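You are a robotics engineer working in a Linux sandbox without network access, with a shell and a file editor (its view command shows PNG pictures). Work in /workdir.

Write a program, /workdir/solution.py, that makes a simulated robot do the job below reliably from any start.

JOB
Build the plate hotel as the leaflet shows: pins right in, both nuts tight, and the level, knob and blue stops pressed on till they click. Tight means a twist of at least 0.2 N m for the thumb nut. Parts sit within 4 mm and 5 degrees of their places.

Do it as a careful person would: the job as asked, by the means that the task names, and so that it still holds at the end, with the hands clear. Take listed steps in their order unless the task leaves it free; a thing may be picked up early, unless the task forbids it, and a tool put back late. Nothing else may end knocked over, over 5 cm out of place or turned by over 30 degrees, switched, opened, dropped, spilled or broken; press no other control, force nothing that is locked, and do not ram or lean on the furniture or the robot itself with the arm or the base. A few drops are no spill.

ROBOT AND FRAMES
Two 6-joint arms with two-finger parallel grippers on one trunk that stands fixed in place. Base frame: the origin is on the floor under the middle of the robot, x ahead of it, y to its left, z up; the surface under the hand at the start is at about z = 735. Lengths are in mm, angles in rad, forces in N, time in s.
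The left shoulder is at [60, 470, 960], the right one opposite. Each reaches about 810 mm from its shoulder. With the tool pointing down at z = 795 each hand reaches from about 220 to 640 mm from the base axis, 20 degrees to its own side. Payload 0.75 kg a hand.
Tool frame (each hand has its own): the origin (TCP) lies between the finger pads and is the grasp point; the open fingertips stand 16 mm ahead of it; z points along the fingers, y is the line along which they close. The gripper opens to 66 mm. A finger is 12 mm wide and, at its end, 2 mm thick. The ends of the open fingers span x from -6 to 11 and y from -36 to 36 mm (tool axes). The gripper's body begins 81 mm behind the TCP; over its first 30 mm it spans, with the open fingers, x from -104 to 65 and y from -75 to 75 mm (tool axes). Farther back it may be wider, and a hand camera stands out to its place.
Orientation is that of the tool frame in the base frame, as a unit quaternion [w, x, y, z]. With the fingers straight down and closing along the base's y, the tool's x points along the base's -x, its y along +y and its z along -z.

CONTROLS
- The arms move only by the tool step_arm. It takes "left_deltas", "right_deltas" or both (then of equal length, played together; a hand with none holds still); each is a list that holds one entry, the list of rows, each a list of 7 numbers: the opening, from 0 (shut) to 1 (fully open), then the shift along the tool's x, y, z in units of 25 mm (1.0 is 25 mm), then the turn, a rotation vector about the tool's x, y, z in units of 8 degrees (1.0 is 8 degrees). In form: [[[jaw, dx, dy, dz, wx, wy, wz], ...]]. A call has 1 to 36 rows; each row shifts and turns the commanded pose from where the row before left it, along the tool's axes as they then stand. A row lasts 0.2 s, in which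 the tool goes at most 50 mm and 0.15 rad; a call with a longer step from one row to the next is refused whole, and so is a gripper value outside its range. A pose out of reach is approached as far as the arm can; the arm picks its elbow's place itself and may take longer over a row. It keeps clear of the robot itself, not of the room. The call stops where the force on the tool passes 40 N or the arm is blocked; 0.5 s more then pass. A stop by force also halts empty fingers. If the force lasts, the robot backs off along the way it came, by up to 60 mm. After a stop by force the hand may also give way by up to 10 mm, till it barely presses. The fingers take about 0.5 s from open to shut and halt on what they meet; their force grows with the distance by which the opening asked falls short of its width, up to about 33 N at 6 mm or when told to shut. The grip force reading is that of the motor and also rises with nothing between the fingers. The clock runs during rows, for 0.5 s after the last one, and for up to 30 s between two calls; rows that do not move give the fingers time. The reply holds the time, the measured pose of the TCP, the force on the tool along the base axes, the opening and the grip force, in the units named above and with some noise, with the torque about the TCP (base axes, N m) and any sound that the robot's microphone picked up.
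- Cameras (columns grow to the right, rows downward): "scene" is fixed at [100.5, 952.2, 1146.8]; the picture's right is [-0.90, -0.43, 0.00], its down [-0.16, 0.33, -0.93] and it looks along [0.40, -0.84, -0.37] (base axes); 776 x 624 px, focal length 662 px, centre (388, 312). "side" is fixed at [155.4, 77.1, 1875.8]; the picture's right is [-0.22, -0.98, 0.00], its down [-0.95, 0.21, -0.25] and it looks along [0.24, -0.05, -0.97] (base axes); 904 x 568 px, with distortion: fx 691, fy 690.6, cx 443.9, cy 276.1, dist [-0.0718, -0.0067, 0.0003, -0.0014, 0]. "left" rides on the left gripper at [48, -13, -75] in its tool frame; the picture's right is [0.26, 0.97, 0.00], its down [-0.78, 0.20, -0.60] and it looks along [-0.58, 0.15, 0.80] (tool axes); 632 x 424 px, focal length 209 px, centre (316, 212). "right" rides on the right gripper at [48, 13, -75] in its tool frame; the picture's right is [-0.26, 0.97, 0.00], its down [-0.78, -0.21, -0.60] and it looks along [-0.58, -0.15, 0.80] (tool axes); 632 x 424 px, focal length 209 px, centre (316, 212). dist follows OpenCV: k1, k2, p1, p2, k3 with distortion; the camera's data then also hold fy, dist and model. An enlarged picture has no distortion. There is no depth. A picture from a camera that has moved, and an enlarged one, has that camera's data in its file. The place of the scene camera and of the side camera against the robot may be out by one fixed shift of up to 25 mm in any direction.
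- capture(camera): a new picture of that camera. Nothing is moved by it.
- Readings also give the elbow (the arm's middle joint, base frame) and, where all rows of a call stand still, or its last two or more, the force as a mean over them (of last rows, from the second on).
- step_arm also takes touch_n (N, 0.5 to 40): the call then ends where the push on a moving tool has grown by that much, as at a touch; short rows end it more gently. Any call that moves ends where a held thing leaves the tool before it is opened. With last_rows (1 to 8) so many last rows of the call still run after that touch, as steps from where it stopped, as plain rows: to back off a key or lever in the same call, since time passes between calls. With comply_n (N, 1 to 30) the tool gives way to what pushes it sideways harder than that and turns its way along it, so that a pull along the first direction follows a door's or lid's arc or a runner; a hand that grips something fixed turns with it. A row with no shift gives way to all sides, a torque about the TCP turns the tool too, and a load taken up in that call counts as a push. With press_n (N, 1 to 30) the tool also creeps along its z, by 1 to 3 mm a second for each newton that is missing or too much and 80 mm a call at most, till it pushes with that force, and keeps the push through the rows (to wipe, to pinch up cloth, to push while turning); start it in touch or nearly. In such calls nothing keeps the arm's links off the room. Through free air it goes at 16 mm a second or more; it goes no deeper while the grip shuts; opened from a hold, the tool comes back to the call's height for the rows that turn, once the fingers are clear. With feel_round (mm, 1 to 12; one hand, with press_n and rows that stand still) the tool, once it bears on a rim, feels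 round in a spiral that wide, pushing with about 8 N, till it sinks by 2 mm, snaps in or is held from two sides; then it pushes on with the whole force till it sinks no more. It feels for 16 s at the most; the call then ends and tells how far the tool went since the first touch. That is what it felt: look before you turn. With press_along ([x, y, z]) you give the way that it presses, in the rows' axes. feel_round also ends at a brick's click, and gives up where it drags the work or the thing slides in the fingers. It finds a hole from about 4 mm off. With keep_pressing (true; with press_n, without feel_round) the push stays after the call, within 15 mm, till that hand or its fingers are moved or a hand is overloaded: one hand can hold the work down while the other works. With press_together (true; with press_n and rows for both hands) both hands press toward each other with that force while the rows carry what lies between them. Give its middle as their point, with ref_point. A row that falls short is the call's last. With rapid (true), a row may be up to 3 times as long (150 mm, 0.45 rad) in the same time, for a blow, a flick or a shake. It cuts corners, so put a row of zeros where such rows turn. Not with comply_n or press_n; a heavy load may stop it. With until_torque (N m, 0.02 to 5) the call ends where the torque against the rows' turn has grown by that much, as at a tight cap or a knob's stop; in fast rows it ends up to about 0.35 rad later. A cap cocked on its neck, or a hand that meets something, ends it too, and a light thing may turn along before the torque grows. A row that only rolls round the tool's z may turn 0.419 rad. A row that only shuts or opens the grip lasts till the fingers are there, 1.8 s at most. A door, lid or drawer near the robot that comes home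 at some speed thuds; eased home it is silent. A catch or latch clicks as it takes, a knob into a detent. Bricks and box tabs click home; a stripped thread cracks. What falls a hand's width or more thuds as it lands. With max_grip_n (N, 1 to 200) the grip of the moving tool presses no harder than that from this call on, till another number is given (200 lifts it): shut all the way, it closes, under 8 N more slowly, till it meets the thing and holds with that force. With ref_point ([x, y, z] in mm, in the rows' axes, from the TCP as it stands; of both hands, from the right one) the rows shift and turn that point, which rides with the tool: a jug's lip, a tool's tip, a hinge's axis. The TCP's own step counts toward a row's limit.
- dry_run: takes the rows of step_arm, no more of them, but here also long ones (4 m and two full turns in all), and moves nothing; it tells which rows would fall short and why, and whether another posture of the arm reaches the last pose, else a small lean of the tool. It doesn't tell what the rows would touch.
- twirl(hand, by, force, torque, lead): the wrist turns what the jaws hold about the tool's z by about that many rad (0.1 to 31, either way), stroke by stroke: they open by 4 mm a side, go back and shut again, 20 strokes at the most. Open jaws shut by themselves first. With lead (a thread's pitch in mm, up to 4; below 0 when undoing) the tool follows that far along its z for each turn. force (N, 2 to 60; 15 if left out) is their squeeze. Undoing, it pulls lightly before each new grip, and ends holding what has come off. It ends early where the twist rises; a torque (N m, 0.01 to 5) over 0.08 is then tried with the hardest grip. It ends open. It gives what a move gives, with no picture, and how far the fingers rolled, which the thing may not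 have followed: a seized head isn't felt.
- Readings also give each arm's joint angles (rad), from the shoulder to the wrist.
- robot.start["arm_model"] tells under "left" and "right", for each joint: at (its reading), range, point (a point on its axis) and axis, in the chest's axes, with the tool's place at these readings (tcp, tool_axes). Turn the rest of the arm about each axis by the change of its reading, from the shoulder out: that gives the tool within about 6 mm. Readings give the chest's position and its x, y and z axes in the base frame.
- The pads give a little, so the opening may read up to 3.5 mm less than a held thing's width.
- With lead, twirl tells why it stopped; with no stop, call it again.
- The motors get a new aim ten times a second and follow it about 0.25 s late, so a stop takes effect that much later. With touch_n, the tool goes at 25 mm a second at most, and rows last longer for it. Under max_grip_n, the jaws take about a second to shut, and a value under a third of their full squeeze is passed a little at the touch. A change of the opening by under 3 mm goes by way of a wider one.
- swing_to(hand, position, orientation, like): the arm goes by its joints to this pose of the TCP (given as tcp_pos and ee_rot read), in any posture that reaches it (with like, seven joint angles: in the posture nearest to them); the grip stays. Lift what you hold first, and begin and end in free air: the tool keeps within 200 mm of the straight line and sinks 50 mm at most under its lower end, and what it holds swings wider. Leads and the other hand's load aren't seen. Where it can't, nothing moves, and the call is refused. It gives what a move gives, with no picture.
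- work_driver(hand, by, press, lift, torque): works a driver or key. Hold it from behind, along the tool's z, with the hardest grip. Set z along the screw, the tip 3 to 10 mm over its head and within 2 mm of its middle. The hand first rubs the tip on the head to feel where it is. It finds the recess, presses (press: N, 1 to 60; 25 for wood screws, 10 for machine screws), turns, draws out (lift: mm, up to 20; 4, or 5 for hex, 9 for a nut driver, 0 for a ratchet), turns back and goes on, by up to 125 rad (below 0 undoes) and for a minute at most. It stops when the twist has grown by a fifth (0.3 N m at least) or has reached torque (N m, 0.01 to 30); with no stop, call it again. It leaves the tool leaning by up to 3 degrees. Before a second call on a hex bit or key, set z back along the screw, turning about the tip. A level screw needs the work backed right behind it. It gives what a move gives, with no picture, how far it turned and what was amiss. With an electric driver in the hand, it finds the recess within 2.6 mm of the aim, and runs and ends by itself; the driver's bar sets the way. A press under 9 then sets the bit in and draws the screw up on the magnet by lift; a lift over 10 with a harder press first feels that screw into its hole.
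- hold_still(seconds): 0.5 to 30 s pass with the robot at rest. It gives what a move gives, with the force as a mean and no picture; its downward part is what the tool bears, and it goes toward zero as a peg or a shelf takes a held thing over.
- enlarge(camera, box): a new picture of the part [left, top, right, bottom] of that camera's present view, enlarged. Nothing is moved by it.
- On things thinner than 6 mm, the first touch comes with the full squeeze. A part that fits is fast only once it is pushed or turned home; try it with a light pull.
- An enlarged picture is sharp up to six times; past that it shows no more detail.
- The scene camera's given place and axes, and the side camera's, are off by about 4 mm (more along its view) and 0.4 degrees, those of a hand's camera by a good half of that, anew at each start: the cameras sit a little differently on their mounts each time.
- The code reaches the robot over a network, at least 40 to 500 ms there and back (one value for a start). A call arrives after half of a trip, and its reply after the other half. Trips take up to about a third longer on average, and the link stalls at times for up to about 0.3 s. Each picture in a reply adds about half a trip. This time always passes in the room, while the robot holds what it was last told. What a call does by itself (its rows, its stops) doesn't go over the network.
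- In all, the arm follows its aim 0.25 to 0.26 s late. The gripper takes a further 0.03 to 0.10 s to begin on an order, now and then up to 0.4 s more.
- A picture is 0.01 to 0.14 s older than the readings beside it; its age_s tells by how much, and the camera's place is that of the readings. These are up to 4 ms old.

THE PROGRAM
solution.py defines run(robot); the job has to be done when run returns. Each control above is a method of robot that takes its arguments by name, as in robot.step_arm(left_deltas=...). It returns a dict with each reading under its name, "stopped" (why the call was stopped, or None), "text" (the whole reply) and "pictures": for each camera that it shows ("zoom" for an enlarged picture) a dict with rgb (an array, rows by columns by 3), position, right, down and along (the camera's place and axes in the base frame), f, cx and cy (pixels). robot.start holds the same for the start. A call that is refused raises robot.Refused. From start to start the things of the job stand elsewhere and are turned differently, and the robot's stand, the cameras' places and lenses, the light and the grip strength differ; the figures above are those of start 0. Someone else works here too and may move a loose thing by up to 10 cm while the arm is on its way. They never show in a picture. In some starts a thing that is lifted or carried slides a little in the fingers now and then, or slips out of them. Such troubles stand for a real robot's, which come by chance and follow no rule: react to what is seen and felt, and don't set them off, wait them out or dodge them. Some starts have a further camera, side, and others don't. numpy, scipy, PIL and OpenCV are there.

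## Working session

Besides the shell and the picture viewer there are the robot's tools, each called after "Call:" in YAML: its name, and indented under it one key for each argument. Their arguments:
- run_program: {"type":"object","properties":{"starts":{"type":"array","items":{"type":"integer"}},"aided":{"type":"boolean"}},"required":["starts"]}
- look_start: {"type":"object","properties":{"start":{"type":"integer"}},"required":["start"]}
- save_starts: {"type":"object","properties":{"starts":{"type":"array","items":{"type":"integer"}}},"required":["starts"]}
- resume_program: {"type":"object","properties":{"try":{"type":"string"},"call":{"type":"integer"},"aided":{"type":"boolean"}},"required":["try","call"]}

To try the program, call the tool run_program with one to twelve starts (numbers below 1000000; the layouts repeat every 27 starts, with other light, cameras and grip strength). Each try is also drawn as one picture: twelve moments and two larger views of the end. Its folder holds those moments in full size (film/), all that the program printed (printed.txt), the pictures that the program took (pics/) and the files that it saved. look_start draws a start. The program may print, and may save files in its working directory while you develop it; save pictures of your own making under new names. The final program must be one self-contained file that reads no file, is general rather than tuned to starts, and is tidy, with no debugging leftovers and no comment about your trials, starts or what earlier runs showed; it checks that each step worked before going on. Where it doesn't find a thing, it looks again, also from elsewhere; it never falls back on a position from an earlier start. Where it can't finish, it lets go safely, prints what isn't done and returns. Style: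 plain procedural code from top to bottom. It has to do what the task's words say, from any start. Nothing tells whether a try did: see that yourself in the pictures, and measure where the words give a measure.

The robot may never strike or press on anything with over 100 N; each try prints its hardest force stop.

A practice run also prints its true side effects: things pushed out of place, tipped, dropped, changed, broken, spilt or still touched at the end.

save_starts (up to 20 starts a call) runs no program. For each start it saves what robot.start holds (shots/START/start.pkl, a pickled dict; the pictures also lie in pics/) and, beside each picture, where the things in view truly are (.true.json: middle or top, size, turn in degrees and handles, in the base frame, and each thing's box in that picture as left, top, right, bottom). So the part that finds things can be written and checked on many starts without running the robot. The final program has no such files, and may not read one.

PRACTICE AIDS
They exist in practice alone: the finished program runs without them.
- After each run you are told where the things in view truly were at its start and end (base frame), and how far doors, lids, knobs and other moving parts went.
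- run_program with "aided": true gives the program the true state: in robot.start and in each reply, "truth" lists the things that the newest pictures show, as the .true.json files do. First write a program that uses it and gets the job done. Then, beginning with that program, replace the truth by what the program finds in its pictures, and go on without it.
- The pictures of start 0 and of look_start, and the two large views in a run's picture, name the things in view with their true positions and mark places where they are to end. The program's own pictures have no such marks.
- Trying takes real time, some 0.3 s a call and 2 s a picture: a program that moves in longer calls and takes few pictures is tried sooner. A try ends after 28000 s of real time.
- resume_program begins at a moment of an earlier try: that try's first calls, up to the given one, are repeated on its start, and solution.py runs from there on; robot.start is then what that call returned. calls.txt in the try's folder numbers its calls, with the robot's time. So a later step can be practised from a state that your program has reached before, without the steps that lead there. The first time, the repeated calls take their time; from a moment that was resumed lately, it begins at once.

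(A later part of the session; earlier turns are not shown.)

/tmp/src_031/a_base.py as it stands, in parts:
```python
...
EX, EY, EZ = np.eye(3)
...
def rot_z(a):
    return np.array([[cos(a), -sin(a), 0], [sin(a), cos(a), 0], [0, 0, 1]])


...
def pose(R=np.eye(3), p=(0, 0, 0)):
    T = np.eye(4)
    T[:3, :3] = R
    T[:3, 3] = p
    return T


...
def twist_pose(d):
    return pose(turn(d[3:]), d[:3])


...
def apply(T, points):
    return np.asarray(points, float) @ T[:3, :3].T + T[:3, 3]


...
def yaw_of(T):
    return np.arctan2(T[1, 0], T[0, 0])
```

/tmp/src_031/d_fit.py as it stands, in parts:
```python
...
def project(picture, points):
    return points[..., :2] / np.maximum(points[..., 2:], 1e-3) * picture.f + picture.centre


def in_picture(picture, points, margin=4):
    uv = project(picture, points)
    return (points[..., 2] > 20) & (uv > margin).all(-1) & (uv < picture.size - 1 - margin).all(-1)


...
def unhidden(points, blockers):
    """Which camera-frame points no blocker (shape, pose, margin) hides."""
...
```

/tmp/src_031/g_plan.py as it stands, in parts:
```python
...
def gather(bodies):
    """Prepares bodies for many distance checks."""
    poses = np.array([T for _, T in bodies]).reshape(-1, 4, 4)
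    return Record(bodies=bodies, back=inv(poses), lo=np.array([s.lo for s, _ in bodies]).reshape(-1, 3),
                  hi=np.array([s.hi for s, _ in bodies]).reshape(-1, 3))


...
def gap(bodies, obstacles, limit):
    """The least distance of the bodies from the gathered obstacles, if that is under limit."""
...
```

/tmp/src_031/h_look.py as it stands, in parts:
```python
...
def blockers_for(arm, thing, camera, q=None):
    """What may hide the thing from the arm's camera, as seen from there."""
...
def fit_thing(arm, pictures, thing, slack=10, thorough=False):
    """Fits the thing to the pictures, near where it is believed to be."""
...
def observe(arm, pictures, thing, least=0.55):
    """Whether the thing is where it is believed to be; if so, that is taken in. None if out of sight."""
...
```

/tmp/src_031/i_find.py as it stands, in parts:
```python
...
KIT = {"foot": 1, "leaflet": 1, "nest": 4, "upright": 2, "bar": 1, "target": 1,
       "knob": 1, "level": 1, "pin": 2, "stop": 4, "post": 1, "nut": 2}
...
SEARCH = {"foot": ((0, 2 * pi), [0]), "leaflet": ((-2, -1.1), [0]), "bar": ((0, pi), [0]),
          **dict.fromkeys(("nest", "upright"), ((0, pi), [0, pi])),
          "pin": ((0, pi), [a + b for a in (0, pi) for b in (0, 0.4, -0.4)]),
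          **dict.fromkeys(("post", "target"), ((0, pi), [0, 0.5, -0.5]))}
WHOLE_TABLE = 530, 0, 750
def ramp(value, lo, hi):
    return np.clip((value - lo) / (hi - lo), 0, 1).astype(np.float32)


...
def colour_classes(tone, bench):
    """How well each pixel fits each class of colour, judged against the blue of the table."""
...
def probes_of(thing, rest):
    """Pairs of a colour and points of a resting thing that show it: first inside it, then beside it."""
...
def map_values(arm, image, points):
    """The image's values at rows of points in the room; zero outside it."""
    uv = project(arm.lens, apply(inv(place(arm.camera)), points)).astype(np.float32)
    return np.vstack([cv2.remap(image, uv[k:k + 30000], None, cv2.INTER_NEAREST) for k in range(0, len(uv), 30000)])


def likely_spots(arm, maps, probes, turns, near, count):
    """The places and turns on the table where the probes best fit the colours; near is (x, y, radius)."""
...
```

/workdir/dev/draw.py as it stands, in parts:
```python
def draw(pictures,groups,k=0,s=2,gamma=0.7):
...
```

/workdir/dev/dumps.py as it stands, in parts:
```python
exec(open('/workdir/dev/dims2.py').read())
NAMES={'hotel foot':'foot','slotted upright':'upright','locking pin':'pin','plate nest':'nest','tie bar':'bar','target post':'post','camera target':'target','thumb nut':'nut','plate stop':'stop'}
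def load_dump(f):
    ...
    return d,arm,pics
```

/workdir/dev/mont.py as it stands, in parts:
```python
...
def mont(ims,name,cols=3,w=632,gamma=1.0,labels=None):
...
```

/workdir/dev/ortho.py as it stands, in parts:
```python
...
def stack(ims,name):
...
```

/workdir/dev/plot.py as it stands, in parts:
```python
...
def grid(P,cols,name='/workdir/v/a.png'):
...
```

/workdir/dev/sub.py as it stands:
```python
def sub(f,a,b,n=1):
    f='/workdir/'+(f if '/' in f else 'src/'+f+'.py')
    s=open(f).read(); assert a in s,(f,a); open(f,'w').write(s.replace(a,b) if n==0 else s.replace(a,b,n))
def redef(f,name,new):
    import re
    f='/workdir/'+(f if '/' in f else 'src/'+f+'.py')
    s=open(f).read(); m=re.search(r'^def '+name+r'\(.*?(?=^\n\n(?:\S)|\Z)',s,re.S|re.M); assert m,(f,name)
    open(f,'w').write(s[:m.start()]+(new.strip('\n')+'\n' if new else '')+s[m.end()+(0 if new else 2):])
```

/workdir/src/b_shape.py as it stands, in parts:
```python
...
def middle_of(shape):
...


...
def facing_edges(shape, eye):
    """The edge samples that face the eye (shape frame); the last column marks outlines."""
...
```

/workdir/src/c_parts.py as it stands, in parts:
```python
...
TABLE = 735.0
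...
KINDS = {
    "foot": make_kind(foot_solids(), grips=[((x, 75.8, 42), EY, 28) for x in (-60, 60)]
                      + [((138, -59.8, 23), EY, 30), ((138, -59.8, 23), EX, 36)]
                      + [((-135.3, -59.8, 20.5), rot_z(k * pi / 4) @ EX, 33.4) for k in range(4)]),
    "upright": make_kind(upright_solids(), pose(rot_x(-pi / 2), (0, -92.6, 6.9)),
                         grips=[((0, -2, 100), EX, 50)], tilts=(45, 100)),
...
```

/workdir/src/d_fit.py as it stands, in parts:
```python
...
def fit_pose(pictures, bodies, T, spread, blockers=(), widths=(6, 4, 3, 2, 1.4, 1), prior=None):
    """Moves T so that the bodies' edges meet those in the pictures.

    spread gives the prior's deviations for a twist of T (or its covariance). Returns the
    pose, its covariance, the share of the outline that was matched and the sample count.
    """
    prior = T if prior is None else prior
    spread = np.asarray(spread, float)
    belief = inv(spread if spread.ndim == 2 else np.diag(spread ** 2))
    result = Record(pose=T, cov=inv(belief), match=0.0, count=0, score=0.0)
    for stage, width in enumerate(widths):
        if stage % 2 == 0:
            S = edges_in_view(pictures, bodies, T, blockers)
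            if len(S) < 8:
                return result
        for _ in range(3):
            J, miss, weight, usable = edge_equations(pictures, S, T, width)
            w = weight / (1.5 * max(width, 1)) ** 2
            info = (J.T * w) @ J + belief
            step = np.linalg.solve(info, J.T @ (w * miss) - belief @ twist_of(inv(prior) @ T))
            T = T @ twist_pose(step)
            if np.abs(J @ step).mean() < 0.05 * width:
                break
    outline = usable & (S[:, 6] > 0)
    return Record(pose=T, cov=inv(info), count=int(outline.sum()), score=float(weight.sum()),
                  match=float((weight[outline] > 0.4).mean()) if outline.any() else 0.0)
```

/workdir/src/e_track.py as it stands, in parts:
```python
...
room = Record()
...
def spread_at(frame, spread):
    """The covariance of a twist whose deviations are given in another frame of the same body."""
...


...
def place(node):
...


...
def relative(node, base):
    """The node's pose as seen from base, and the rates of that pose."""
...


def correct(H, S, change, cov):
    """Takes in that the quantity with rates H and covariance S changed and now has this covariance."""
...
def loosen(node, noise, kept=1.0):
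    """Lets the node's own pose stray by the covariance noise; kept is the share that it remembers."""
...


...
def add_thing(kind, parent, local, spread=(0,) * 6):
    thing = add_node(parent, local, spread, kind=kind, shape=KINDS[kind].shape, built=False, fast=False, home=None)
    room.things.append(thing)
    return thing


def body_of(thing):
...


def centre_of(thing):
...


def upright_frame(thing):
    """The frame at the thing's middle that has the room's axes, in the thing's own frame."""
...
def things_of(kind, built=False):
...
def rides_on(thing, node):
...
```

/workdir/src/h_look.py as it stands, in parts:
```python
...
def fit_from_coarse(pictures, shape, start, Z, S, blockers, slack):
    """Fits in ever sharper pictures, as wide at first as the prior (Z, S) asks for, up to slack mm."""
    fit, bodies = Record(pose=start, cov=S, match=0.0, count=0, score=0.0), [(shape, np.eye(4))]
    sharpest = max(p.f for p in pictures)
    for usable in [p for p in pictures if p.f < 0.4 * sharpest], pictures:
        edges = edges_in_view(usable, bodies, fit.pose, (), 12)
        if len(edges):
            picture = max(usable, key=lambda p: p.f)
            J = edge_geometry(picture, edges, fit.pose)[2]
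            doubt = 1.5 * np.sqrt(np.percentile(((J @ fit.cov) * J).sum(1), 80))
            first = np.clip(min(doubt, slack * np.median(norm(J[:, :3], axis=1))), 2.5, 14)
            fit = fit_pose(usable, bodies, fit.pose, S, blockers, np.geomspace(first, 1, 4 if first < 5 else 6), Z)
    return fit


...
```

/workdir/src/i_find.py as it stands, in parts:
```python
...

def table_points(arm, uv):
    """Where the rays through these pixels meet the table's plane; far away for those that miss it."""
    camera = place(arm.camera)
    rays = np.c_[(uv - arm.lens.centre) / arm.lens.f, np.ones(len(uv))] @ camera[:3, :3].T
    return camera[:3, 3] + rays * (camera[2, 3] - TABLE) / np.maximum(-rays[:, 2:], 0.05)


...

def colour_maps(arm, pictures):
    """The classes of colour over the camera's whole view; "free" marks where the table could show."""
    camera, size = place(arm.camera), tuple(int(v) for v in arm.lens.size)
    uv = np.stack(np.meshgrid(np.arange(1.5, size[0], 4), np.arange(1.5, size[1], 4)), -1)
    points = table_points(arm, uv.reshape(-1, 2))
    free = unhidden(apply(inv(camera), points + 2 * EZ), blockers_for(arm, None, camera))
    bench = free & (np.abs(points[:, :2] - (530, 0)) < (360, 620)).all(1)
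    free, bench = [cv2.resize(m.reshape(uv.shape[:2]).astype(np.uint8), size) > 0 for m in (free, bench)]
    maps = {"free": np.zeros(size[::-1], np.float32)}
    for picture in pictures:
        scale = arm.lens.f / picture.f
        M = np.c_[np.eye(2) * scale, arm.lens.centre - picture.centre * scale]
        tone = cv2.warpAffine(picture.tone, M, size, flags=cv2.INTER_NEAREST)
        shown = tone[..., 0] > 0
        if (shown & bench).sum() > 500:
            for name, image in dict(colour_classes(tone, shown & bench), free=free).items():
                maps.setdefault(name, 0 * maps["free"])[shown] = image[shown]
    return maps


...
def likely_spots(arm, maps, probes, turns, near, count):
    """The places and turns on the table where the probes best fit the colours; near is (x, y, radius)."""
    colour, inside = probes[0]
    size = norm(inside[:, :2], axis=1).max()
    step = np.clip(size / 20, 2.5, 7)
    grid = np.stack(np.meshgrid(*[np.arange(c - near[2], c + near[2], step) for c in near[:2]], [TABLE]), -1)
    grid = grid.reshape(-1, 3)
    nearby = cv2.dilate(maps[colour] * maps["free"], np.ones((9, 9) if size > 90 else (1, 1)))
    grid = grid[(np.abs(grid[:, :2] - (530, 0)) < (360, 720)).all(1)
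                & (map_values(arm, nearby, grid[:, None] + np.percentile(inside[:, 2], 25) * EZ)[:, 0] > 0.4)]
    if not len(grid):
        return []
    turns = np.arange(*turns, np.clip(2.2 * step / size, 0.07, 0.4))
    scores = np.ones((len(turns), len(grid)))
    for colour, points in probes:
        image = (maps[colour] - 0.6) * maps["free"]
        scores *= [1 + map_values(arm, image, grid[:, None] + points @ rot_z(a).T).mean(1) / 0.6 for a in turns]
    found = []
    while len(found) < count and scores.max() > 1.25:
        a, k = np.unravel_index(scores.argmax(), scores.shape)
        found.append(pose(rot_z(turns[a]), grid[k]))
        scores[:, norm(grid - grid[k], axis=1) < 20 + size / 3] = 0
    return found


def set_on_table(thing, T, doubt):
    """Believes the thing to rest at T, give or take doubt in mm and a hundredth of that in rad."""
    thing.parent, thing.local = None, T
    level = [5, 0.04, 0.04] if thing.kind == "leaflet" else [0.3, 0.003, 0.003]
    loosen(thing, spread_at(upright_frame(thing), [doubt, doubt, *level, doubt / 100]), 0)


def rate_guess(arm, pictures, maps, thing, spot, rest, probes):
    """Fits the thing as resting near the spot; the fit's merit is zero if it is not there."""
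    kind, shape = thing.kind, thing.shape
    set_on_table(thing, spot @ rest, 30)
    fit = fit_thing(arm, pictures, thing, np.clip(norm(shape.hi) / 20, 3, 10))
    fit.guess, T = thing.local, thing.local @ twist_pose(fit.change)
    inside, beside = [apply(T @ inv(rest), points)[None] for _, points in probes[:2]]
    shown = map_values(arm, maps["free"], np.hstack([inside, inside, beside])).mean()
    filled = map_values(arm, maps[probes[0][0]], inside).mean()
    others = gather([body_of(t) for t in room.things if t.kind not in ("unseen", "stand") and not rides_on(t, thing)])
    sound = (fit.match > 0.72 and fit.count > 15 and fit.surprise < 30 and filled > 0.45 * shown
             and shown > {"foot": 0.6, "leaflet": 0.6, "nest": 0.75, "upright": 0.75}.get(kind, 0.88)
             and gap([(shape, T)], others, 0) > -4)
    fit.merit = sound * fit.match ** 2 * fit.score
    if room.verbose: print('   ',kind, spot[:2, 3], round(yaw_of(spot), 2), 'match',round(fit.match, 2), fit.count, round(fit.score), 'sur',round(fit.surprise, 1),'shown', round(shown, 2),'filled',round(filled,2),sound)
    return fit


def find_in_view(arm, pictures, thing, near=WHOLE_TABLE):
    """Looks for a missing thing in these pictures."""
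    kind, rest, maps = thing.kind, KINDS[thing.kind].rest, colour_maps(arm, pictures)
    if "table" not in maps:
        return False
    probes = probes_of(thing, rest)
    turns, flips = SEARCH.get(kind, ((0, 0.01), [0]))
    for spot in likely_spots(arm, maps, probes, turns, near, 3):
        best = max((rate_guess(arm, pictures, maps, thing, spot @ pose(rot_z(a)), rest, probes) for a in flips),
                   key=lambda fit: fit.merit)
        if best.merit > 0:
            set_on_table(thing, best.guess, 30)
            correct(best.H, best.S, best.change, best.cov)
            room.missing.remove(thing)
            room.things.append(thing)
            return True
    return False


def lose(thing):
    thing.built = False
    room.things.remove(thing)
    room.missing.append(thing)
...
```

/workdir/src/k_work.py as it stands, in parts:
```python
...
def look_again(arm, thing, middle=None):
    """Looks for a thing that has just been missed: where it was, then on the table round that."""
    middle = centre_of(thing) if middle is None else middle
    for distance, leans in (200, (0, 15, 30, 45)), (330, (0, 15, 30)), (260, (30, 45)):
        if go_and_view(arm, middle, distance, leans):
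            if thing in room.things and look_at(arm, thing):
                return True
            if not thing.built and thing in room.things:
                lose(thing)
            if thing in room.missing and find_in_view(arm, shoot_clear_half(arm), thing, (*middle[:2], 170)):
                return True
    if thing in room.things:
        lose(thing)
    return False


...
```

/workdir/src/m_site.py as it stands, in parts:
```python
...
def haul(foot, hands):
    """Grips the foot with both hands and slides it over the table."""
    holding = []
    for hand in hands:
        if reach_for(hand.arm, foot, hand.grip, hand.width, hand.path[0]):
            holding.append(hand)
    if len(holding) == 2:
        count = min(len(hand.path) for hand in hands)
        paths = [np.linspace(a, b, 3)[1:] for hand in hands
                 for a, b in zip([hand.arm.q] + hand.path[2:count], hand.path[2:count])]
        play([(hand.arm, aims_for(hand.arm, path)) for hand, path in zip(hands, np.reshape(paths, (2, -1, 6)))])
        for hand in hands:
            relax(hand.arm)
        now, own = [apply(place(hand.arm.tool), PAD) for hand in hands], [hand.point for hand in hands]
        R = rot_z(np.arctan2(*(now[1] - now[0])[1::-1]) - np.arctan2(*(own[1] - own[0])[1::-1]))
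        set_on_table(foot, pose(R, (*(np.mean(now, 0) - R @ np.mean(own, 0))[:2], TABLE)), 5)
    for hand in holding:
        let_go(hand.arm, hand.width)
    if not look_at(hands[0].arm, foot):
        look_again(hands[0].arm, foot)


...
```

```bash
cd /workdir && cat dev/draw.py dev/mont.py; cat > /tmp/a.py <<'E'
exec(open('/workdir/dev/dumps.py').read())
c=pickle.load(open('data/cases.pkl','rb'))
ims=[]
for k,i in (('nest',1),('bar',0),('post',1),('stop',2),('nut',1),('target',1)):
    d,arm,pics=load_dump(c[k][i]['files'][0])
    ims.append(np.hstack([p.rgb for p in pics]))
    print(k,c[k][i]['at'],c[k][i]['true'],pics[0].rgb.shape)
im=np.vstack([np.hstack(ims[0:2]),np.hstack(ims[2:4]),np.hstack(ims[4:6])])
im=cv2.resize(im,None,fx=0.7,fy=0.7,interpolation=cv2.INTER_AREA)
cv2.imwrite('v/a.png',im[...,::-1])
E
python /tmp/a.py
```

```text
def draw(pictures,groups,k=0,s=2,gamma=0.7):
    p=pictures[k]
    im=cv2.resize((255*(p.rgb/255.)**gamma).astype(np.uint8),None,fx=s,fy=s,interpolation=cv2.INTER_CUBIC)
    for g in groups:
        bodies,T=g[:2];bl=g[2] if len(g)>2 else ()
        S=edges_in_view([p],bodies,T,bl)
        if not len(S): continue
        J,miss,w,us=edge_equations([p],S,T,1)
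        uv=(project(p,apply(T,S[:,:3]))+0.5)*s-0.5
        for u,ww in zip(uv,w): cv2.circle(im,(int(u[0]*8),int(u[1]*8)),8,(0,255,0) if ww>0.4 else (255,0,0),-1,cv2.LINE_AA,3)
    return im
import numpy as np,cv2
def mont(ims,name,cols=3,w=632,gamma=1.0,labels=None):
    T=[]
    for k,im in enumerate(ims):
        if gamma!=1: im=(255*(im/255.)**gamma).astype(np.uint8)
        h=int(im.shape[0]*w/im.shape[1]);im=cv2.resize(np.ascontiguousarray(im),(w,h),interpolation=cv2.INTER_AREA)
        if labels: cv2.putText(im,str(labels[k]),(4,16),0,0.5,(255,255,0),1)
        T.append(im)
    h=max(t.shape[0] for t in T);W=np.zeros((h*((len(T)+cols-1)//cols),w*cols,3),np.uint8)
    for k,t in enumerate(T): W[(k//cols)*h:(k//cols)*h+t.shape[0],(k%cols)*w:(k%cols+1)*w]=t
    cv2.imwrite(name,W[...,::-1])
nest [ 289.39 -431.58  800.3 ] {'name': 'plate nest', 'centre': [292.0, -430.0, 755.0], 'size': [94.0, 171.0, 40.0], 'yaw': 178.0, 'tilt': 0, 'foot_top_z': [735.0, 775.0]} (424, 632, 3)
bar [448.28  28.53 996.61] {'name': 'tie bar', 'centre': [365.0, 50.0, 760.0], 'size': [170.0, 26.0, 22.0], 'yaw': -82.0, 'tilt': 0, 'foot_top_z': [749.0, 771.0]} (424, 632, 3)
post [ 563.67 -343.67  823.54] {'name': 'target post', 'centre': [563.0, -398.0, 757.0], 'size': [53.0, 24.0, 58.0], 'yaw': -160.0, 'tilt': 73, 'foot_top_z': [723.0, 791.0]} (424, 632, 3)
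stop [ 735.29 -226.14  791.13] {'name': 'plate stop', 'centre': [358.0, 23.0, 758.0], 'size': [18.0, 18.0, 18.0], 'yaw': -81.0, 'tilt': 0, 'foot_top_z': [749.0, 767.0]} (424, 632, 3)
nut [ 669.31 -191.24  793.57] {'name': 'thumb nut', 'centre': [669.0, -188.0, 744.0], 'size': [26.0, 26.0, 18.0], 'yaw': 73.0, 'tilt': 0, 'foot_top_z': [735.0, 753.0]} (424, 632, 3)
target [ 497.78 -362.    862.79] {'name': 'camera target', 'centre': [544.0, -453.0, 737.0], 'size': [46.0, 4.0, 60.0], 'yaw': 21.0, 'tilt': 90, 'foot_top_z': [735.0, 739.0]} (424, 632, 3)
```

View /workdir/v/a.png

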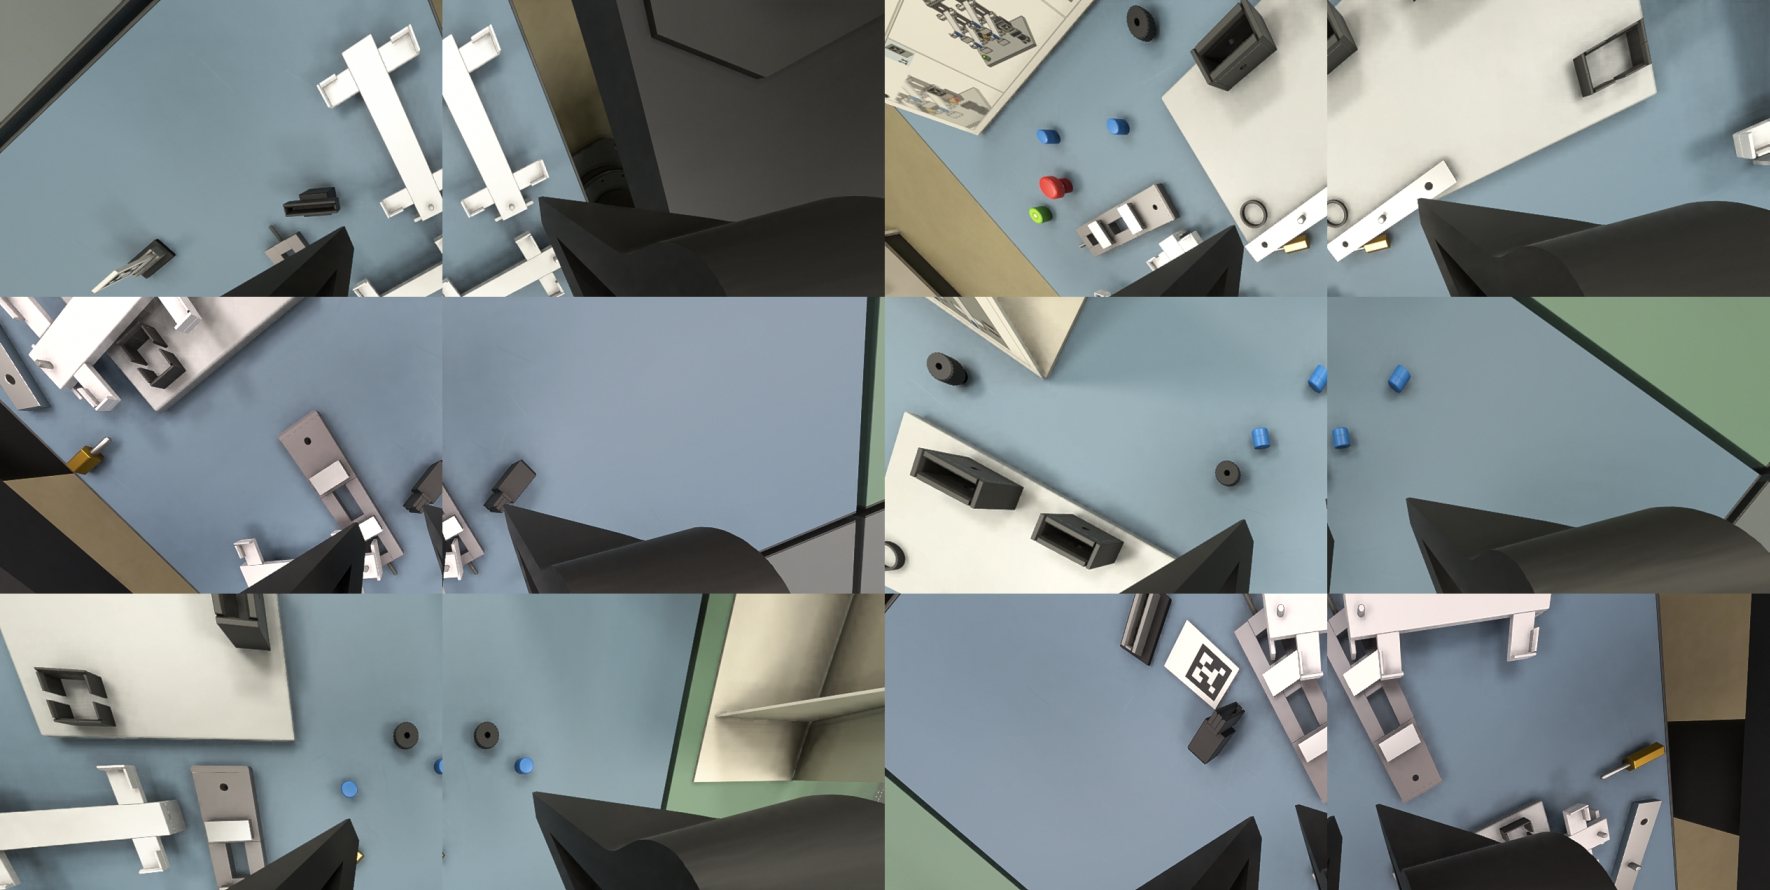

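```bash
cd /workdir && cp -r src /tmp/src_pre_fall && cat > /tmp/e.py <<'E'
exec(open('/workdir/dev/sub.py').read())
sub('d_fit','result = Record(pose=T, cov=inv(belief), match=0.0, count=0, score=0.0)','result = Record(pose=T, cov=inv(belief), match=0.0, count=0, score=0.0, proof=0.0)')
sub('d_fit','''    return Record(pose=T, cov=inv(info), count=int(outline.sum()), score=float(weight.sum()),
''','''    return Record(pose=T, cov=inv(info), count=int(outline.sum()), score=float(weight.sum()),
                  proof=float((weight - 0.4)[usable].sum()),
''')
sub('d_fit','''    pose, its covariance, the share of the outline that was matched and the sample count.
''','''    pose, its covariance, the count of outline samples and the share of them that was matched,
    a score for the edges found, and a proof that also counts those not found against it.
''')
sub('h_look','Record(pose=start, cov=S, match=0.0, count=0, score=0.0)','Record(pose=start, cov=S, match=0.0, count=0, score=0.0, proof=0.0)')
sub('e_track','built=False, fast=False, home=None)','built=False, fast=False,\n                     fallen=False, home=None)')
redef('i_find','table_points','''
def table_points(arm, uv, height=TABLE):
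    """Where the rays through these pixels meet a level plane; far away for those that miss it."""
    camera = place(arm.camera)
    rays = np.c_[(uv - arm.lens.centre) / arm.lens.f, np.ones(len(uv))] @ camera[:3, :3].T
    return camera[:3, 3] + rays * (camera[2, 3] - height) / np.maximum(-rays[:, 2:], 0.05)


def ground_under(points):
    """The height of the table, or of the foot's plate, below each of these points."""
    on_plate = [(np.abs(apply(inv(place(foot)), points)[:, :2]) < (165, 100)).all(1) for foot in things_of("foot")]
    return TABLE + 14 * sum(on_plate, np.zeros(len(points)))
''')
redef('i_find','colour_maps','''
def ground_in_view(arm, height):
    """Masks of the camera's view: where the ground of this height could show, and which of that is the bench."""
    camera, size = place(arm.camera), tuple(int(v) for v in arm.lens.size)
    uv = np.stack(np.meshgrid(np.arange(1.5, size[0], 4), np.arange(1.5, size[1], 4)), -1)
    points = table_points(arm, uv.reshape(-1, 2), height)
    free = unhidden(apply(inv(camera), points + 2 * EZ), blockers_for(arm, None, camera))
    free &= ground_under(points) == height
    bench = free & (np.abs(points[:, :2] - (530, 0)) < (360, 620)).all(1)
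    return [cv2.resize(m.reshape(uv.shape[:2]).astype(np.uint8), size) for m in (free, bench)]


def edge_map(picture):
    slope = norm([cv2.Sobel(picture.tone, -1, dx, 1 - dx, scale=1 / 8) for dx in (0, 1)], axis=(0, 3))
    return cv2.dilate(ramp(slope, 0.02, 0.06), np.ones((5, 5)))


def colour_maps(arm, pictures):
    """The classes of colour and the edges over the camera's whole view.

    "free" marks where the table could show, and "bare" where it or the foot's plate should show no edge.
    """
    (free, bench), (plate, _) = ground_in_view(arm, TABLE), ground_in_view(arm, TABLE + 14)
    bare = cv2.erode(free, np.ones((5, 5))) | cv2.erode(plate, np.ones((5, 5)))
    maps = {"free": np.zeros(free.shape, np.float32)}
    for picture in pictures:
        scale = arm.lens.f / picture.f
        M = np.c_[np.eye(2) * scale, arm.lens.centre - picture.centre * scale]
        tone, edge = [cv2.warpAffine(image, M, free.shape[::-1], flags=cv2.INTER_NEAREST)
                      for image in (picture.tone, edge_map(picture))]
        shown = tone[..., 0] > 0
        if bench[shown].sum() > 500:
            for name, image in dict(colour_classes(tone, shown & (bench > 0)), edge=edge, free=free, bare=bare).items():
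                maps.setdefault(name, 0 * maps["free"])[shown] = image[shown]
    return maps
''')
sub('i_find','''    grid = grid.reshape(-1, 3)
''','''    grid = grid.reshape(-1, 3)
    grid[:, 2] = ground_under(grid)
''')
redef('i_find','set_on_table','''
def set_on_table(thing, T, doubt):
    """Believes the thing to rest at T, give or take doubt in mm and a hundredth of that in rad.

    One that has fallen may be propped up.
    """
    thing.parent, thing.local = None, T
    propped = [norm(thing.shape.hi - thing.shape.lo) / 20, 0.08, 0.08] if thing.fallen else [0.3, 0.003, 0.003]
    level = [5, 0.04, 0.04] if thing.kind == "leaflet" else propped
    loosen(thing, spread_at(upright_frame(thing), [doubt, doubt, *level, doubt / 100]), 0)
''')
redef('i_find','rate_guess','''
def rate_guess(arm, pictures, maps, thing, spot, rest, probes):
    """Fits the thing as resting near the spot; the fit's merit is zero if it is not there."""
    kind, shape = thing.kind, thing.shape
    set_on_table(thing, spot @ rest, 30)
    fit = fit_thing(arm, pictures, thing, np.clip(norm(shape.hi) / 20, 3, 10))
    fit.guess, T = thing.local, thing.local @ twist_pose(fit.change)
    inside, beside = [apply(T @ inv(rest), points)[None] for _, points in probes[:2]]
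    shown = map_values(arm, maps["free"], np.hstack([inside, inside, beside])).mean()
    filled = map_values(arm, maps[probes[0][0]], inside).mean()
    others = gather([body_of(t) for t in room.things if t.kind not in ("unseen", "stand") and not rides_on(t, thing)])
    least = 0.4 if thing.fallen else {"foot": 0.6, "leaflet": 0.6, "nest": 0.75, "upright": 0.75}.get(kind, 0.88)
    sound = (fit.match > 0.72 and fit.count > 15 and fit.surprise < 30 and filled > 0.45 * max(shown, thing.fallen)
             and shown > least and gap([(shape, T)], others, 0) > -4)
    fit.merit = sound * fit.match ** 2 * (fit.proof if thing.fallen else fit.score)
    if room.verbose: print('   ',kind, spot[:3, 3], round(yaw_of(spot), 2), rest[2,:3].round(1), 'match',round(fit.match, 2), fit.count, round(fit.score), round(fit.proof,1), 'sur',round(fit.surprise, 1),'shown', round(shown, 2),'filled',round(filled,2),sound)
    return fit


def resting_guesses(arm, pictures, maps, thing, near):
    """Yields the best fit of the thing, as it is laid out on the table, for each likely spot."""
    rest = KINDS[thing.kind].rest
    probes = probes_of(thing, rest)
    turns, flips = SEARCH.get(thing.kind, ((0, 0.01), [0]))
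    for spot in likely_spots(arm, maps, probes, turns, near, 3):
        yield max((rate_guess(arm, pictures, maps, thing, spot @ pose(rot_z(a)), rest, probes) for a in flips),
                  key=lambda fit: fit.merit)


def fallen_guesses(arm, pictures, maps, thing, near):
    """The fits of the thing in all ways that it may have fallen, the best first."""
    kind, maps, fits = KINDS[thing.kind], dict(maps, free=maps["bare"]), []
    for rest in kind.rests:
        edges = facing_edges(thing.shape, apply(inv(rest), 1e4 * EZ))
        outline = apply(rest, edges[edges[:, 13] > 0, :3])
        probes = [probes_of(thing, rest)[0], ("edge", outline[np.linspace(0, len(outline) - 1, 60).astype(int)])]
        flips = 2 if np.ptp(outline) > 100 else 1 if len(kind.turns) == 24 and abs(rest[2, 2]) > 0.9 else 8
        for spot in likely_spots(arm, maps, probes, (0, 2 * pi if flips > 1 else 0.01), near, 3):
            fits += [rate_guess(arm, pictures, maps, thing, spot @ pose(rot_z(2 * pi * k / flips)), rest, probes)
                     for k in range(flips)]
    return sorted(fits, key=lambda fit: -fit.merit)
''')
redef('i_find','find_in_view','''
def find_in_view(arm, pictures, thing, near=WHOLE_TABLE):
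    """Looks for a missing thing in these pictures."""
    maps = colour_maps(arm, pictures)
    guesses = fallen_guesses if thing.fallen else resting_guesses
    for fit in guesses(arm, pictures, maps, thing, near) if "table" in maps else ():
        if fit.merit > 0:
            set_on_table(thing, fit.guess, 30)
            correct(fit.H, fit.S, fit.change, fit.cov)
            room.missing.remove(thing)
            room.things.append(thing)
            return True
    return False
''')
E
python /tmp/e.py && cat >> dev/dumps.py <<'E'
_ld=load_dump
def load_dump(f):
    r=_ld(f)
    for t in room.things+room.missing: t.fallen=getattr(t,'fallen',False)
    return r
E
cat > dev/t_fall.py <<'E'
exec(open('/workdir/dev/dumps.py').read())
c=pickle.load(open('data/cases.pkl','rb'))
kinds=sys.argv[1].split(',');only=[int(a) for a in sys.argv[2:]]
INV={v:k for k,v in NAMES.items()}
for k in kinds:
    ims=[];labels=[]
    for i,case in enumerate(c[k]):
        if only and i not in only: continue
        for vi,f in enumerate(case['files']):
            d,arm,pics=load_dump(f);room.verbose=bool(only)
            thing=[t for t in room.missing if t.kind==k][-1]
            # things dropped earlier in that run stay missing; take them from the truth if listed
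            t0=time.time()
            for t in sorted(room.things, key=lambda t: -norm(t.shape.hi)):
                if t.kind in KIT and t.kind != "leaflet": observe(arm, pics, t, 0.65)
            thing.fallen=True
            ok=find_in_view(arm,pics,thing,(*case['at'][:2],220))
            msg=f'{k} {i}.{vi} at {case["at"].round()} {time.time()-t0:.1f}s '
            tr=[t for t in case['truth'] if t['name']==INV.get(k)]
            if ok:
                T=place(thing);m=centre_of(thing);ax=1 if k=='pin' else 2
                msg+=f'FOUND {m.round()} tilt {np.degrees(np.arccos(T[2,ax])):.0f}'
                if tr:
                    t=min(tr,key=lambda t:norm(m-t['centre']));msg+=f' | err {(m-t["centre"]).round()} true tilt {t["tilt"]}'
                p=max(pics,key=lambda p:-norm(project(p,apply(inv(place(arm.camera)),m))-p.size/2))
                Z=relative(thing,arm.camera)[0];im=draw([p],[([(thing.shape,np.eye(4))],Z,blockers_for(arm,thing,place(arm.camera)))],s=2)
                u=project(p,apply(Z,middle_of(thing.shape)))*2;r=max(60,norm(thing.shape.hi-thing.shape.lo)*p.f/Z[2,3]*1.3)
                im=cv2.getRectSubPix(im,(int(2*r),int(2*r)),tuple(u));ims.append(im);labels.append(f'{i}.{vi} t{np.degrees(np.arccos(T[2,ax])):.0f}')
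            else:
                t=case['true']
                msg+='-- '+(f'true {t["centre"]} tilt {t["tilt"]} inview {[bool(in_picture(p,apply(inv(place(arm.camera)),t["centre"]))) for p in pics]}' if t else '')
            print(msg,flush=True)
    if ims: mont(ims,f'v/fall_{k}.png',cols=8,w=220,labels=labels)
E
(python dev/t_fall.py nest,bar > /tmp/o1 2>&1 &  python dev/t_fall.py upright,pin > /tmp/o2 2>&1; wait); cat /tmp/o1 /tmp/o2
```

```text
nest 0.0 at [387. 166. 906.] 1.3s FOUND [395. 278. 780.] tilt 5 | err [4. 0. 2.] true tilt 6
nest 0.1 at [387. 166. 906.] 1.4s -- true [338.0, 230.0, 755.0] tilt 0 inview [True, False]
nest 1.0 at [ 289. -432.  800.] 1.1s FOUND [ 292. -431.  756.] tilt 1 | err [-0. -1.  1.] true tilt 0
nest 1.1 at [ 289. -432.  800.] 1.0s FOUND [ 291. -431.  757.] tilt 1 | err [-1. -1.  2.] true tilt 0
nest 2.0 at [ 350. -269.  801.] 1.6s FOUND [ 292. -430.  758.] tilt 1 | err [-0. -0.  3.] true tilt 0
nest 2.1 at [ 350. -269.  801.] 1.6s FOUND [ 292. -430.  758.] tilt 1 | err [ 0. -0.  3.] true tilt 0
nest 3.0 at [371. 125. 907.] 1.4s FOUND [351. 211. 755.] tilt 3 | err [ 5. -1.  0.] true tilt 0
nest 3.1 at [371. 125. 907.] 1.2s FOUND [351. 211. 756.] tilt 1 | err [ 5. -1.  1.] true tilt 0
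nest 4.0 at [ 378. -378.  840.] 0.8s FOUND [ 388. -413.  763.] tilt 4 | err [-4. -2.  1.] true tilt 5
nest 4.1 at [ 378. -378.  840.] 1.1s FOUND [ 391. -414.  764.] tilt 5 | err [-1. -3.  2.] true tilt 5
nest 5.0 at [445. 288. 889.] 0.9s FOUND [392. 381. 757.] tilt 1 | err [8. 0. 2.] true tilt 0
nest 5.1 at [445. 288. 889.] 0.9s FOUND [391. 381. 757.] tilt 1 | err [ 7. -0.  2.] true tilt 0
nest 6.0 at [415. -90. 921.] 1.4s FOUND [ 392. -134.  763.] tilt 4 | err [ 2. -1.  1.] true tilt 5
nest 6.1 at [415. -90. 921.] 1.4s FOUND [ 392. -134.  763.] tilt 5 | err [ 2. -1.  1.] true tilt 5
nest 7.0 at [420. 349. 824.] 1.0s FOUND [406. 395. 761.] tilt 4 | err [ 0. -6.  1.] true tilt 3
nest 7.1 at [420. 349. 824.] 1.0s FOUND [406. 395. 761.] tilt 3 | err [ 0. -6.  1.] true tilt 3
nest 8.0 at [ 366. -469.  800.] 1.0s FOUND [ 368. -471.  757.] tilt 0 | err [-11.  -6.   2.] true tilt 0
nest 8.1 at [ 366. -469.  800.] 1.1s FOUND [ 368. -471.  757.] tilt 1 | err [-11.  -6.   2.] true tilt 0
nest 9.0 at [357.  95. 992.] 1.4s FOUND [362. 146. 756.] tilt 1 | err [-4. -6.  1.] true tilt 0
nest 9.1 at [357.  95. 992.] 1.1s FOUND [362. 146. 757.] tilt 0 | err [-4. -6.  2.] true tilt 0
nest 10.0 at [ 334. -274.  802.] 1.1s FOUND [ 334. -274.  758.] tilt 0 | err [-9. -6.  3.] true tilt 0
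nest 10.1 at [ 334. -274.  802.] 1.2s FOUND [ 334. -273.  757.] tilt 1 | err [-9. -5.  2.] true tilt 0
nest 11.0 at [435. 341. 837.] 1.1s FOUND [423. 391. 764.] tilt 5 | err [19.  1.  2.] true tilt 5
nest 11.1 at [435. 341. 837.] 1.1s FOUND [423. 391. 765.] tilt 4 | err [19.  1.  3.] true tilt 5
nest 12.0 at [ 391. -459.  874.] 1.0s FOUND [ 392. -477.  757.] tilt 1 | err [ 2. -2.  2.] true tilt 0
nest 12.1 at [ 391. -459.  874.] 1.3s FOUND [ 392. -478.  757.] tilt 1 | err [ 2. -3.  2.] true tilt 0
nest 13.0 at [381. 118. 976.] 2.0s FOUND [398. 179. 756.] tilt 2 | err [15. -0.  1.] true tilt 0
nest 13.1 at [381. 118. 976.] 1.3s FOUND [398. 179. 756.] tilt 0 | err [15. -0.  1.] true tilt 0
nest 14.0 at [ 361. -187.  942.] 1.8s FOUND [ 356. -245.  757.] tilt 3 | err [ 8. -1.  2.] true tilt 0
nest 14.1 at [ 361. -187.  942.] 1.5s FOUND [ 366. -243.  757.] tilt 1 | err [18.  1.  2.] true tilt 0
nest 15.0 at [407.  26. 849.] 1.6s FOUND [408.  10. 763.] tilt 5 | err [-7. -3.  1.] true tilt 5
nest 15.1 at [407.  26. 849.] 1.3s FOUND [408.  10. 763.] tilt 5 | err [-7. -3.  1.] true tilt 5
nest 16.0 at [ 326. -306.  801.] 1.2s FOUND [ 326. -307.  757.] tilt 0 | err [-9. -3.  2.] true tilt 0
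nest 16.1 at [ 326. -306.  801.] 1.3s FOUND [ 325. -307.  758.] tilt 1 | err [-10.  -3.   3.] true tilt 0
nest 17.0 at [394. 239. 904.] 1.1s FOUND [385. 337. 759.] tilt 3 | err [-4. -2.  4.] true tilt 0
nest 17.1 at [394. 239. 904.] 0.9s FOUND [385. 337. 756.] tilt 1 | err [-4. -2.  1.] true tilt 0
nest 18.0 at [ 331. -503.  789.] 0.8s FOUND [ 325. -513.  757.] tilt 0 | err [-10.  -4.   2.] true tilt 0
nest 18.1 at [ 331. -503.  789.] 0.8s FOUND [ 325. -513.  758.] tilt 1 | err [-10.  -4.   3.] true tilt 0
nest 19.0 at [373. 348. 813.] 0.8s FOUND [350. 376. 756.] tilt 1 | err [ 3. -1.  1.] true tilt 0
nest 19.1 at [373. 348. 813.] 0.7s FOUND [350. 376. 756.] tilt 1 | err [ 3. -1.  1.] true tilt 0
nest 20.0 at [ 378. -143.  896.] 1.4s FOUND [ 369. -257.  762.] tilt 5 | err [ 1. -4.  0.] true tilt 5
nest 20.1 at [ 378. -143.  896.] 1.2s FOUND [ 368. -256.  763.] tilt 5 | err [ 0. -3.  1.] true tilt 5
nest 21.0 at [400.  43. 946.] 1.3s FOUND [379.  86. 764.] tilt 5 | err [ 2. -2.  2.] true tilt 5
nest 21.1 at [400.  43. 946.] 1.1s -- true [377.0, 88.0, 762.0] tilt 5 inview [True, False]
nest 22.0 at [ 342. -446.  784.] 1.0s FOUND [ 296. -442.  756.] tilt 1 | err [-0. -3.  1.] true tilt 0
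nest 22.1 at [ 342. -446.  784.] 1.0s FOUND [ 295. -442.  756.] tilt 1 | err [-1. -3.  1.] true tilt 0
bar 0.0 at [448.  29. 997.] 1.1s FOUND [366.  49. 760.] tilt 1 | err [ 1. -1. -0.] true tilt 0
bar 0.1 at [448.  29. 997.] 1.1s FOUND [366.  50. 760.] tilt 1 | err [ 1. -0.  0.] true tilt 0
bar 1.0 at [ 354. -103.  842.] 1.2s FOUND [280. -33. 746.] tilt 1 | err [2. 2. 0.] true tilt 0
bar 1.1 at [ 354. -103.  842.] 1.0s FOUND [280. -32. 746.] tilt 1 | err [ 2.  3. -0.] true tilt 0
bar 2.0 at [ 469.  -13. 1015.] 1.1s -- true [386.0, 3.0, 760.0] tilt 0 inview [False, True]
bar 2.1 at [ 469.  -13. 1015.] 0.9s -- true [386.0, 3.0, 760.0] tilt 0 inview [False, True]
bar 3.0 at [ 485. -460.  852.] 0.7s -- true [511.0, -454.0, 744.0] tilt 130 inview [True, True]
bar 3.1 at [ 485. -460.  852.] 0.7s FOUND [ 513. -468.  744.] tilt 3 | err [  2. -14.   0.] true tilt 130
bar 4.0 at [261. -46. 796.] 1.1s FOUND [262. -50. 747.] tilt 0 | err [-6. -3.  1.] true tilt 0
bar 4.1 at [261. -46. 796.] 1.3s FOUND [262. -50. 747.] tilt 0 | err [-6. -3.  1.] true tilt 0
bar 5.0 at [265. -15. 789.] 1.1s FOUND [268. -17. 747.] tilt 0 | err [ 3. -2.  1.] true tilt 0
bar 5.1 at [265. -15. 789.] 0.9s FOUND [268. -17. 745.] tilt 0 | err [ 3. -2. -1.] true tilt 0
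upright 0.0 at [481. 313. 790.] 1.0s -- true [474.0, 315.0, 747.0] tilt 90 inview [True, True]
upright 0.1 at [481. 313. 790.] 1.0s -- true [474.0, 315.0, 747.0] tilt 90 inview [True, True]
upright 1.0 at [ 484. -325.  791.] 1.0s -- true [483.0, -322.0, 747.0] tilt 90 inview [True, True]
upright 1.1 at [ 484. -325.  791.] 1.3s -- true [483.0, -322.0, 747.0] tilt 90 inview [True, True]
upright 2.0 at [521. 253. 846.] 1.1s FOUND [497. 285. 745.] tilt 90 | err [ 5.  1. -2.] true tilt 90
upright 2.1 at [521. 253. 846.] 1.5s -- true [492.0, 284.0, 747.0] tilt 90 inview [True, False]
upright 3.0 at [ 476. -377.  793.] 0.9s FOUND [ 475. -362.  747.] tilt 87 | err [-0. 13. -0.] true tilt 90
upright 3.1 at [ 476. -377.  793.] 1.0s -- true [475.0, -375.0, 747.0] tilt 90 inview [True, True]
upright 4.0 at [490. 252. 793.] 1.0s -- true [489.0, 258.0, 747.0] tilt 90 inview [True, True]
upright 4.1 at [490. 252. 793.] 1.3s -- true [489.0, 258.0, 747.0] tilt 90 inview [True, True]
upright 5.0 at [ 522. -331.  792.] 1.1s -- true [531.0, -324.0, 747.0] tilt 90 inview [True, True]
upright 5.1 at [ 522. -331.  792.] 1.2s -- true [531.0, -324.0, 747.0] tilt 90 inview [True, True]
upright 6.0 at [532. 232. 850.] 1.4s -- true [491.0, 264.0, 747.0] tilt 90 inview [True, False]
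upright 6.1 at [532. 232. 850.] 1.3s -- true [491.0, 264.0, 747.0] tilt 90 inview [True, False]
upright 7.0 at [ 485. -337.  793.] 1.0s -- true [480.0, -332.0, 747.0] tilt 90 inview [True, True]
upright 7.1 at [ 485. -337.  793.] 1.2s FOUND [ 481. -407.  745.] tilt 92 | err [  1. -75.  -2.] true tilt 90
upright 8.0 at [ 502. -287.  922.] 1.2s FOUND [ 486. -398.  748.] tilt 84 | err [ 14. -73.   1.] true tilt 90
upright 8.1 at [ 502. -287.  922.] 1.2s -- true [472.0, -325.0, 747.0] tilt 90 inview [False, True]
upright 9.0 at [549. 183. 878.] 1.3s -- true [554.0, 247.0, 747.0] tilt 90 inview [True, False]
upright 9.1 at [549. 183. 878.] 1.4s -- true [554.0, 247.0, 747.0] tilt 90 inview [True, False]
upright 10.0 at [ 472. -325.  794.] 1.0s FOUND [ 470. -326.  745.] tilt 90 | err [ 2. -3. -2.] true tilt 90
upright 10.1 at [ 472. -325.  794.] 1.1s -- true [468.0, -323.0, 747.0] tilt 90 inview [True, True]
pin 0.0 at [385. 129. 839.] 0.6s FOUND [339.  91. 739.] tilt 92 | err [ 0. -1. -4.] true tilt 90
pin 0.1 at [385. 129. 839.] 0.7s FOUND [340.  92. 741.] tilt 89 | err [ 1.  0. -2.] true tilt 90
pin 1.0 at [ 483. -334.  829.] 0.8s FOUND [ 592. -338.  741.] tilt 90 | err [ 1. -3. -2.] true tilt 90
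pin 1.1 at [ 483. -334.  829.] 0.7s FOUND [ 612. -318.  740.] tilt 91 | err [21. 17. -3.] true tilt 90
pin 2.0 at [ 294. -167.  799.] 0.7s FOUND [ 289. -141.  742.] tilt 89 | err [ 2.  1. -1.] true tilt 90
pin 2.1 at [ 294. -167.  799.] 0.8s FOUND [ 288. -141.  739.] tilt 91 | err [ 1.  1. -4.] true tilt 90
pin 3.0 at [286. 111. 817.] 0.5s FOUND [295. 119. 741.] tilt 91 | err [ 4.  1. -2.] true tilt 90
pin 3.1 at [286. 111. 817.] 0.6s FOUND [294. 119. 739.] tilt 93 | err [ 3.  1. -4.] true tilt 90
pin 4.0 at [427. 315. 769.] 0.6s FOUND [364. 303. 740.] tilt 91 | err [-1. -5. -3.] true tilt 90
pin 4.1 at [427. 315. 769.] 0.7s FOUND [363. 303. 741.] tilt 91 | err [-2. -5. -2.] true tilt 90
pin 5.0 at [ 412. -345.  822.] 0.8s FOUND [ 343. -335.  741.] tilt 90 | err [-10.  -7.  -2.] true tilt 90
pin 5.1 at [ 412. -345.  822.] 0.8s FOUND [ 342. -335.  743.] tilt 90 | err [-11.  -7.  -0.] true tilt 90
pin 6.0 at [288.  96. 769.] 0.8s FOUND [293.  99. 741.] tilt 90 | err [13. -0. -2.] true tilt 90
pin 6.1 at [288.  96. 769.] 0.7s -- true [280.0, 99.0, 743.0] tilt 90 inview [True, True]
pin 7.0 at [ 436. -165.  863.] 0.5s -- true [281.0, -98.0, 743.0] tilt 90 inview [False, False]
pin 7.1 at [ 436. -165.  863.] 0.5s -- true [281.0, -98.0, 743.0] tilt 90 inview [False, False]
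pin 8.0 at [401. 154. 834.] 0.6s -- true [409.0, 154.0, 748.0] tilt 98 inview [True, True]
pin 8.1 at [401. 154. 834.] 1.0s FOUND [405. 151. 745.] tilt 84 | err [-4. -3. -3.] true tilt 98
pin 9.0 at [ 554. -304.  842.] 0.6s FOUND [ 465. -216.  743.] tilt 97 | err [-10.  -3.  -7.] true tilt 85
pin 9.1 at [ 554. -304.  842.] 0.8s FOUND [ 464. -214.  744.] tilt 95 | err [-11.  -1.  -6.] true tilt 85
pin 10.0 at [393. 201. 830.] 0.7s FOUND [383. 183. 741.] tilt 90 | err [ 2. -2. -2.] true tilt 90
pin 10.1 at [393. 201. 830.] 0.8s FOUND [383. 183. 740.] tilt 91 | err [ 2. -2. -3.] true tilt 90
pin 11.0 at [ 300. -150.  788.] 0.6s FOUND [ 297. -154.  741.] tilt 90 | err [ 2. -3. -2.] true tilt 90
pin 11.1 at [ 300. -150.  788.] 0.7s -- true [295.0, -151.0, 743.0] tilt 90 inview [True, True]
```

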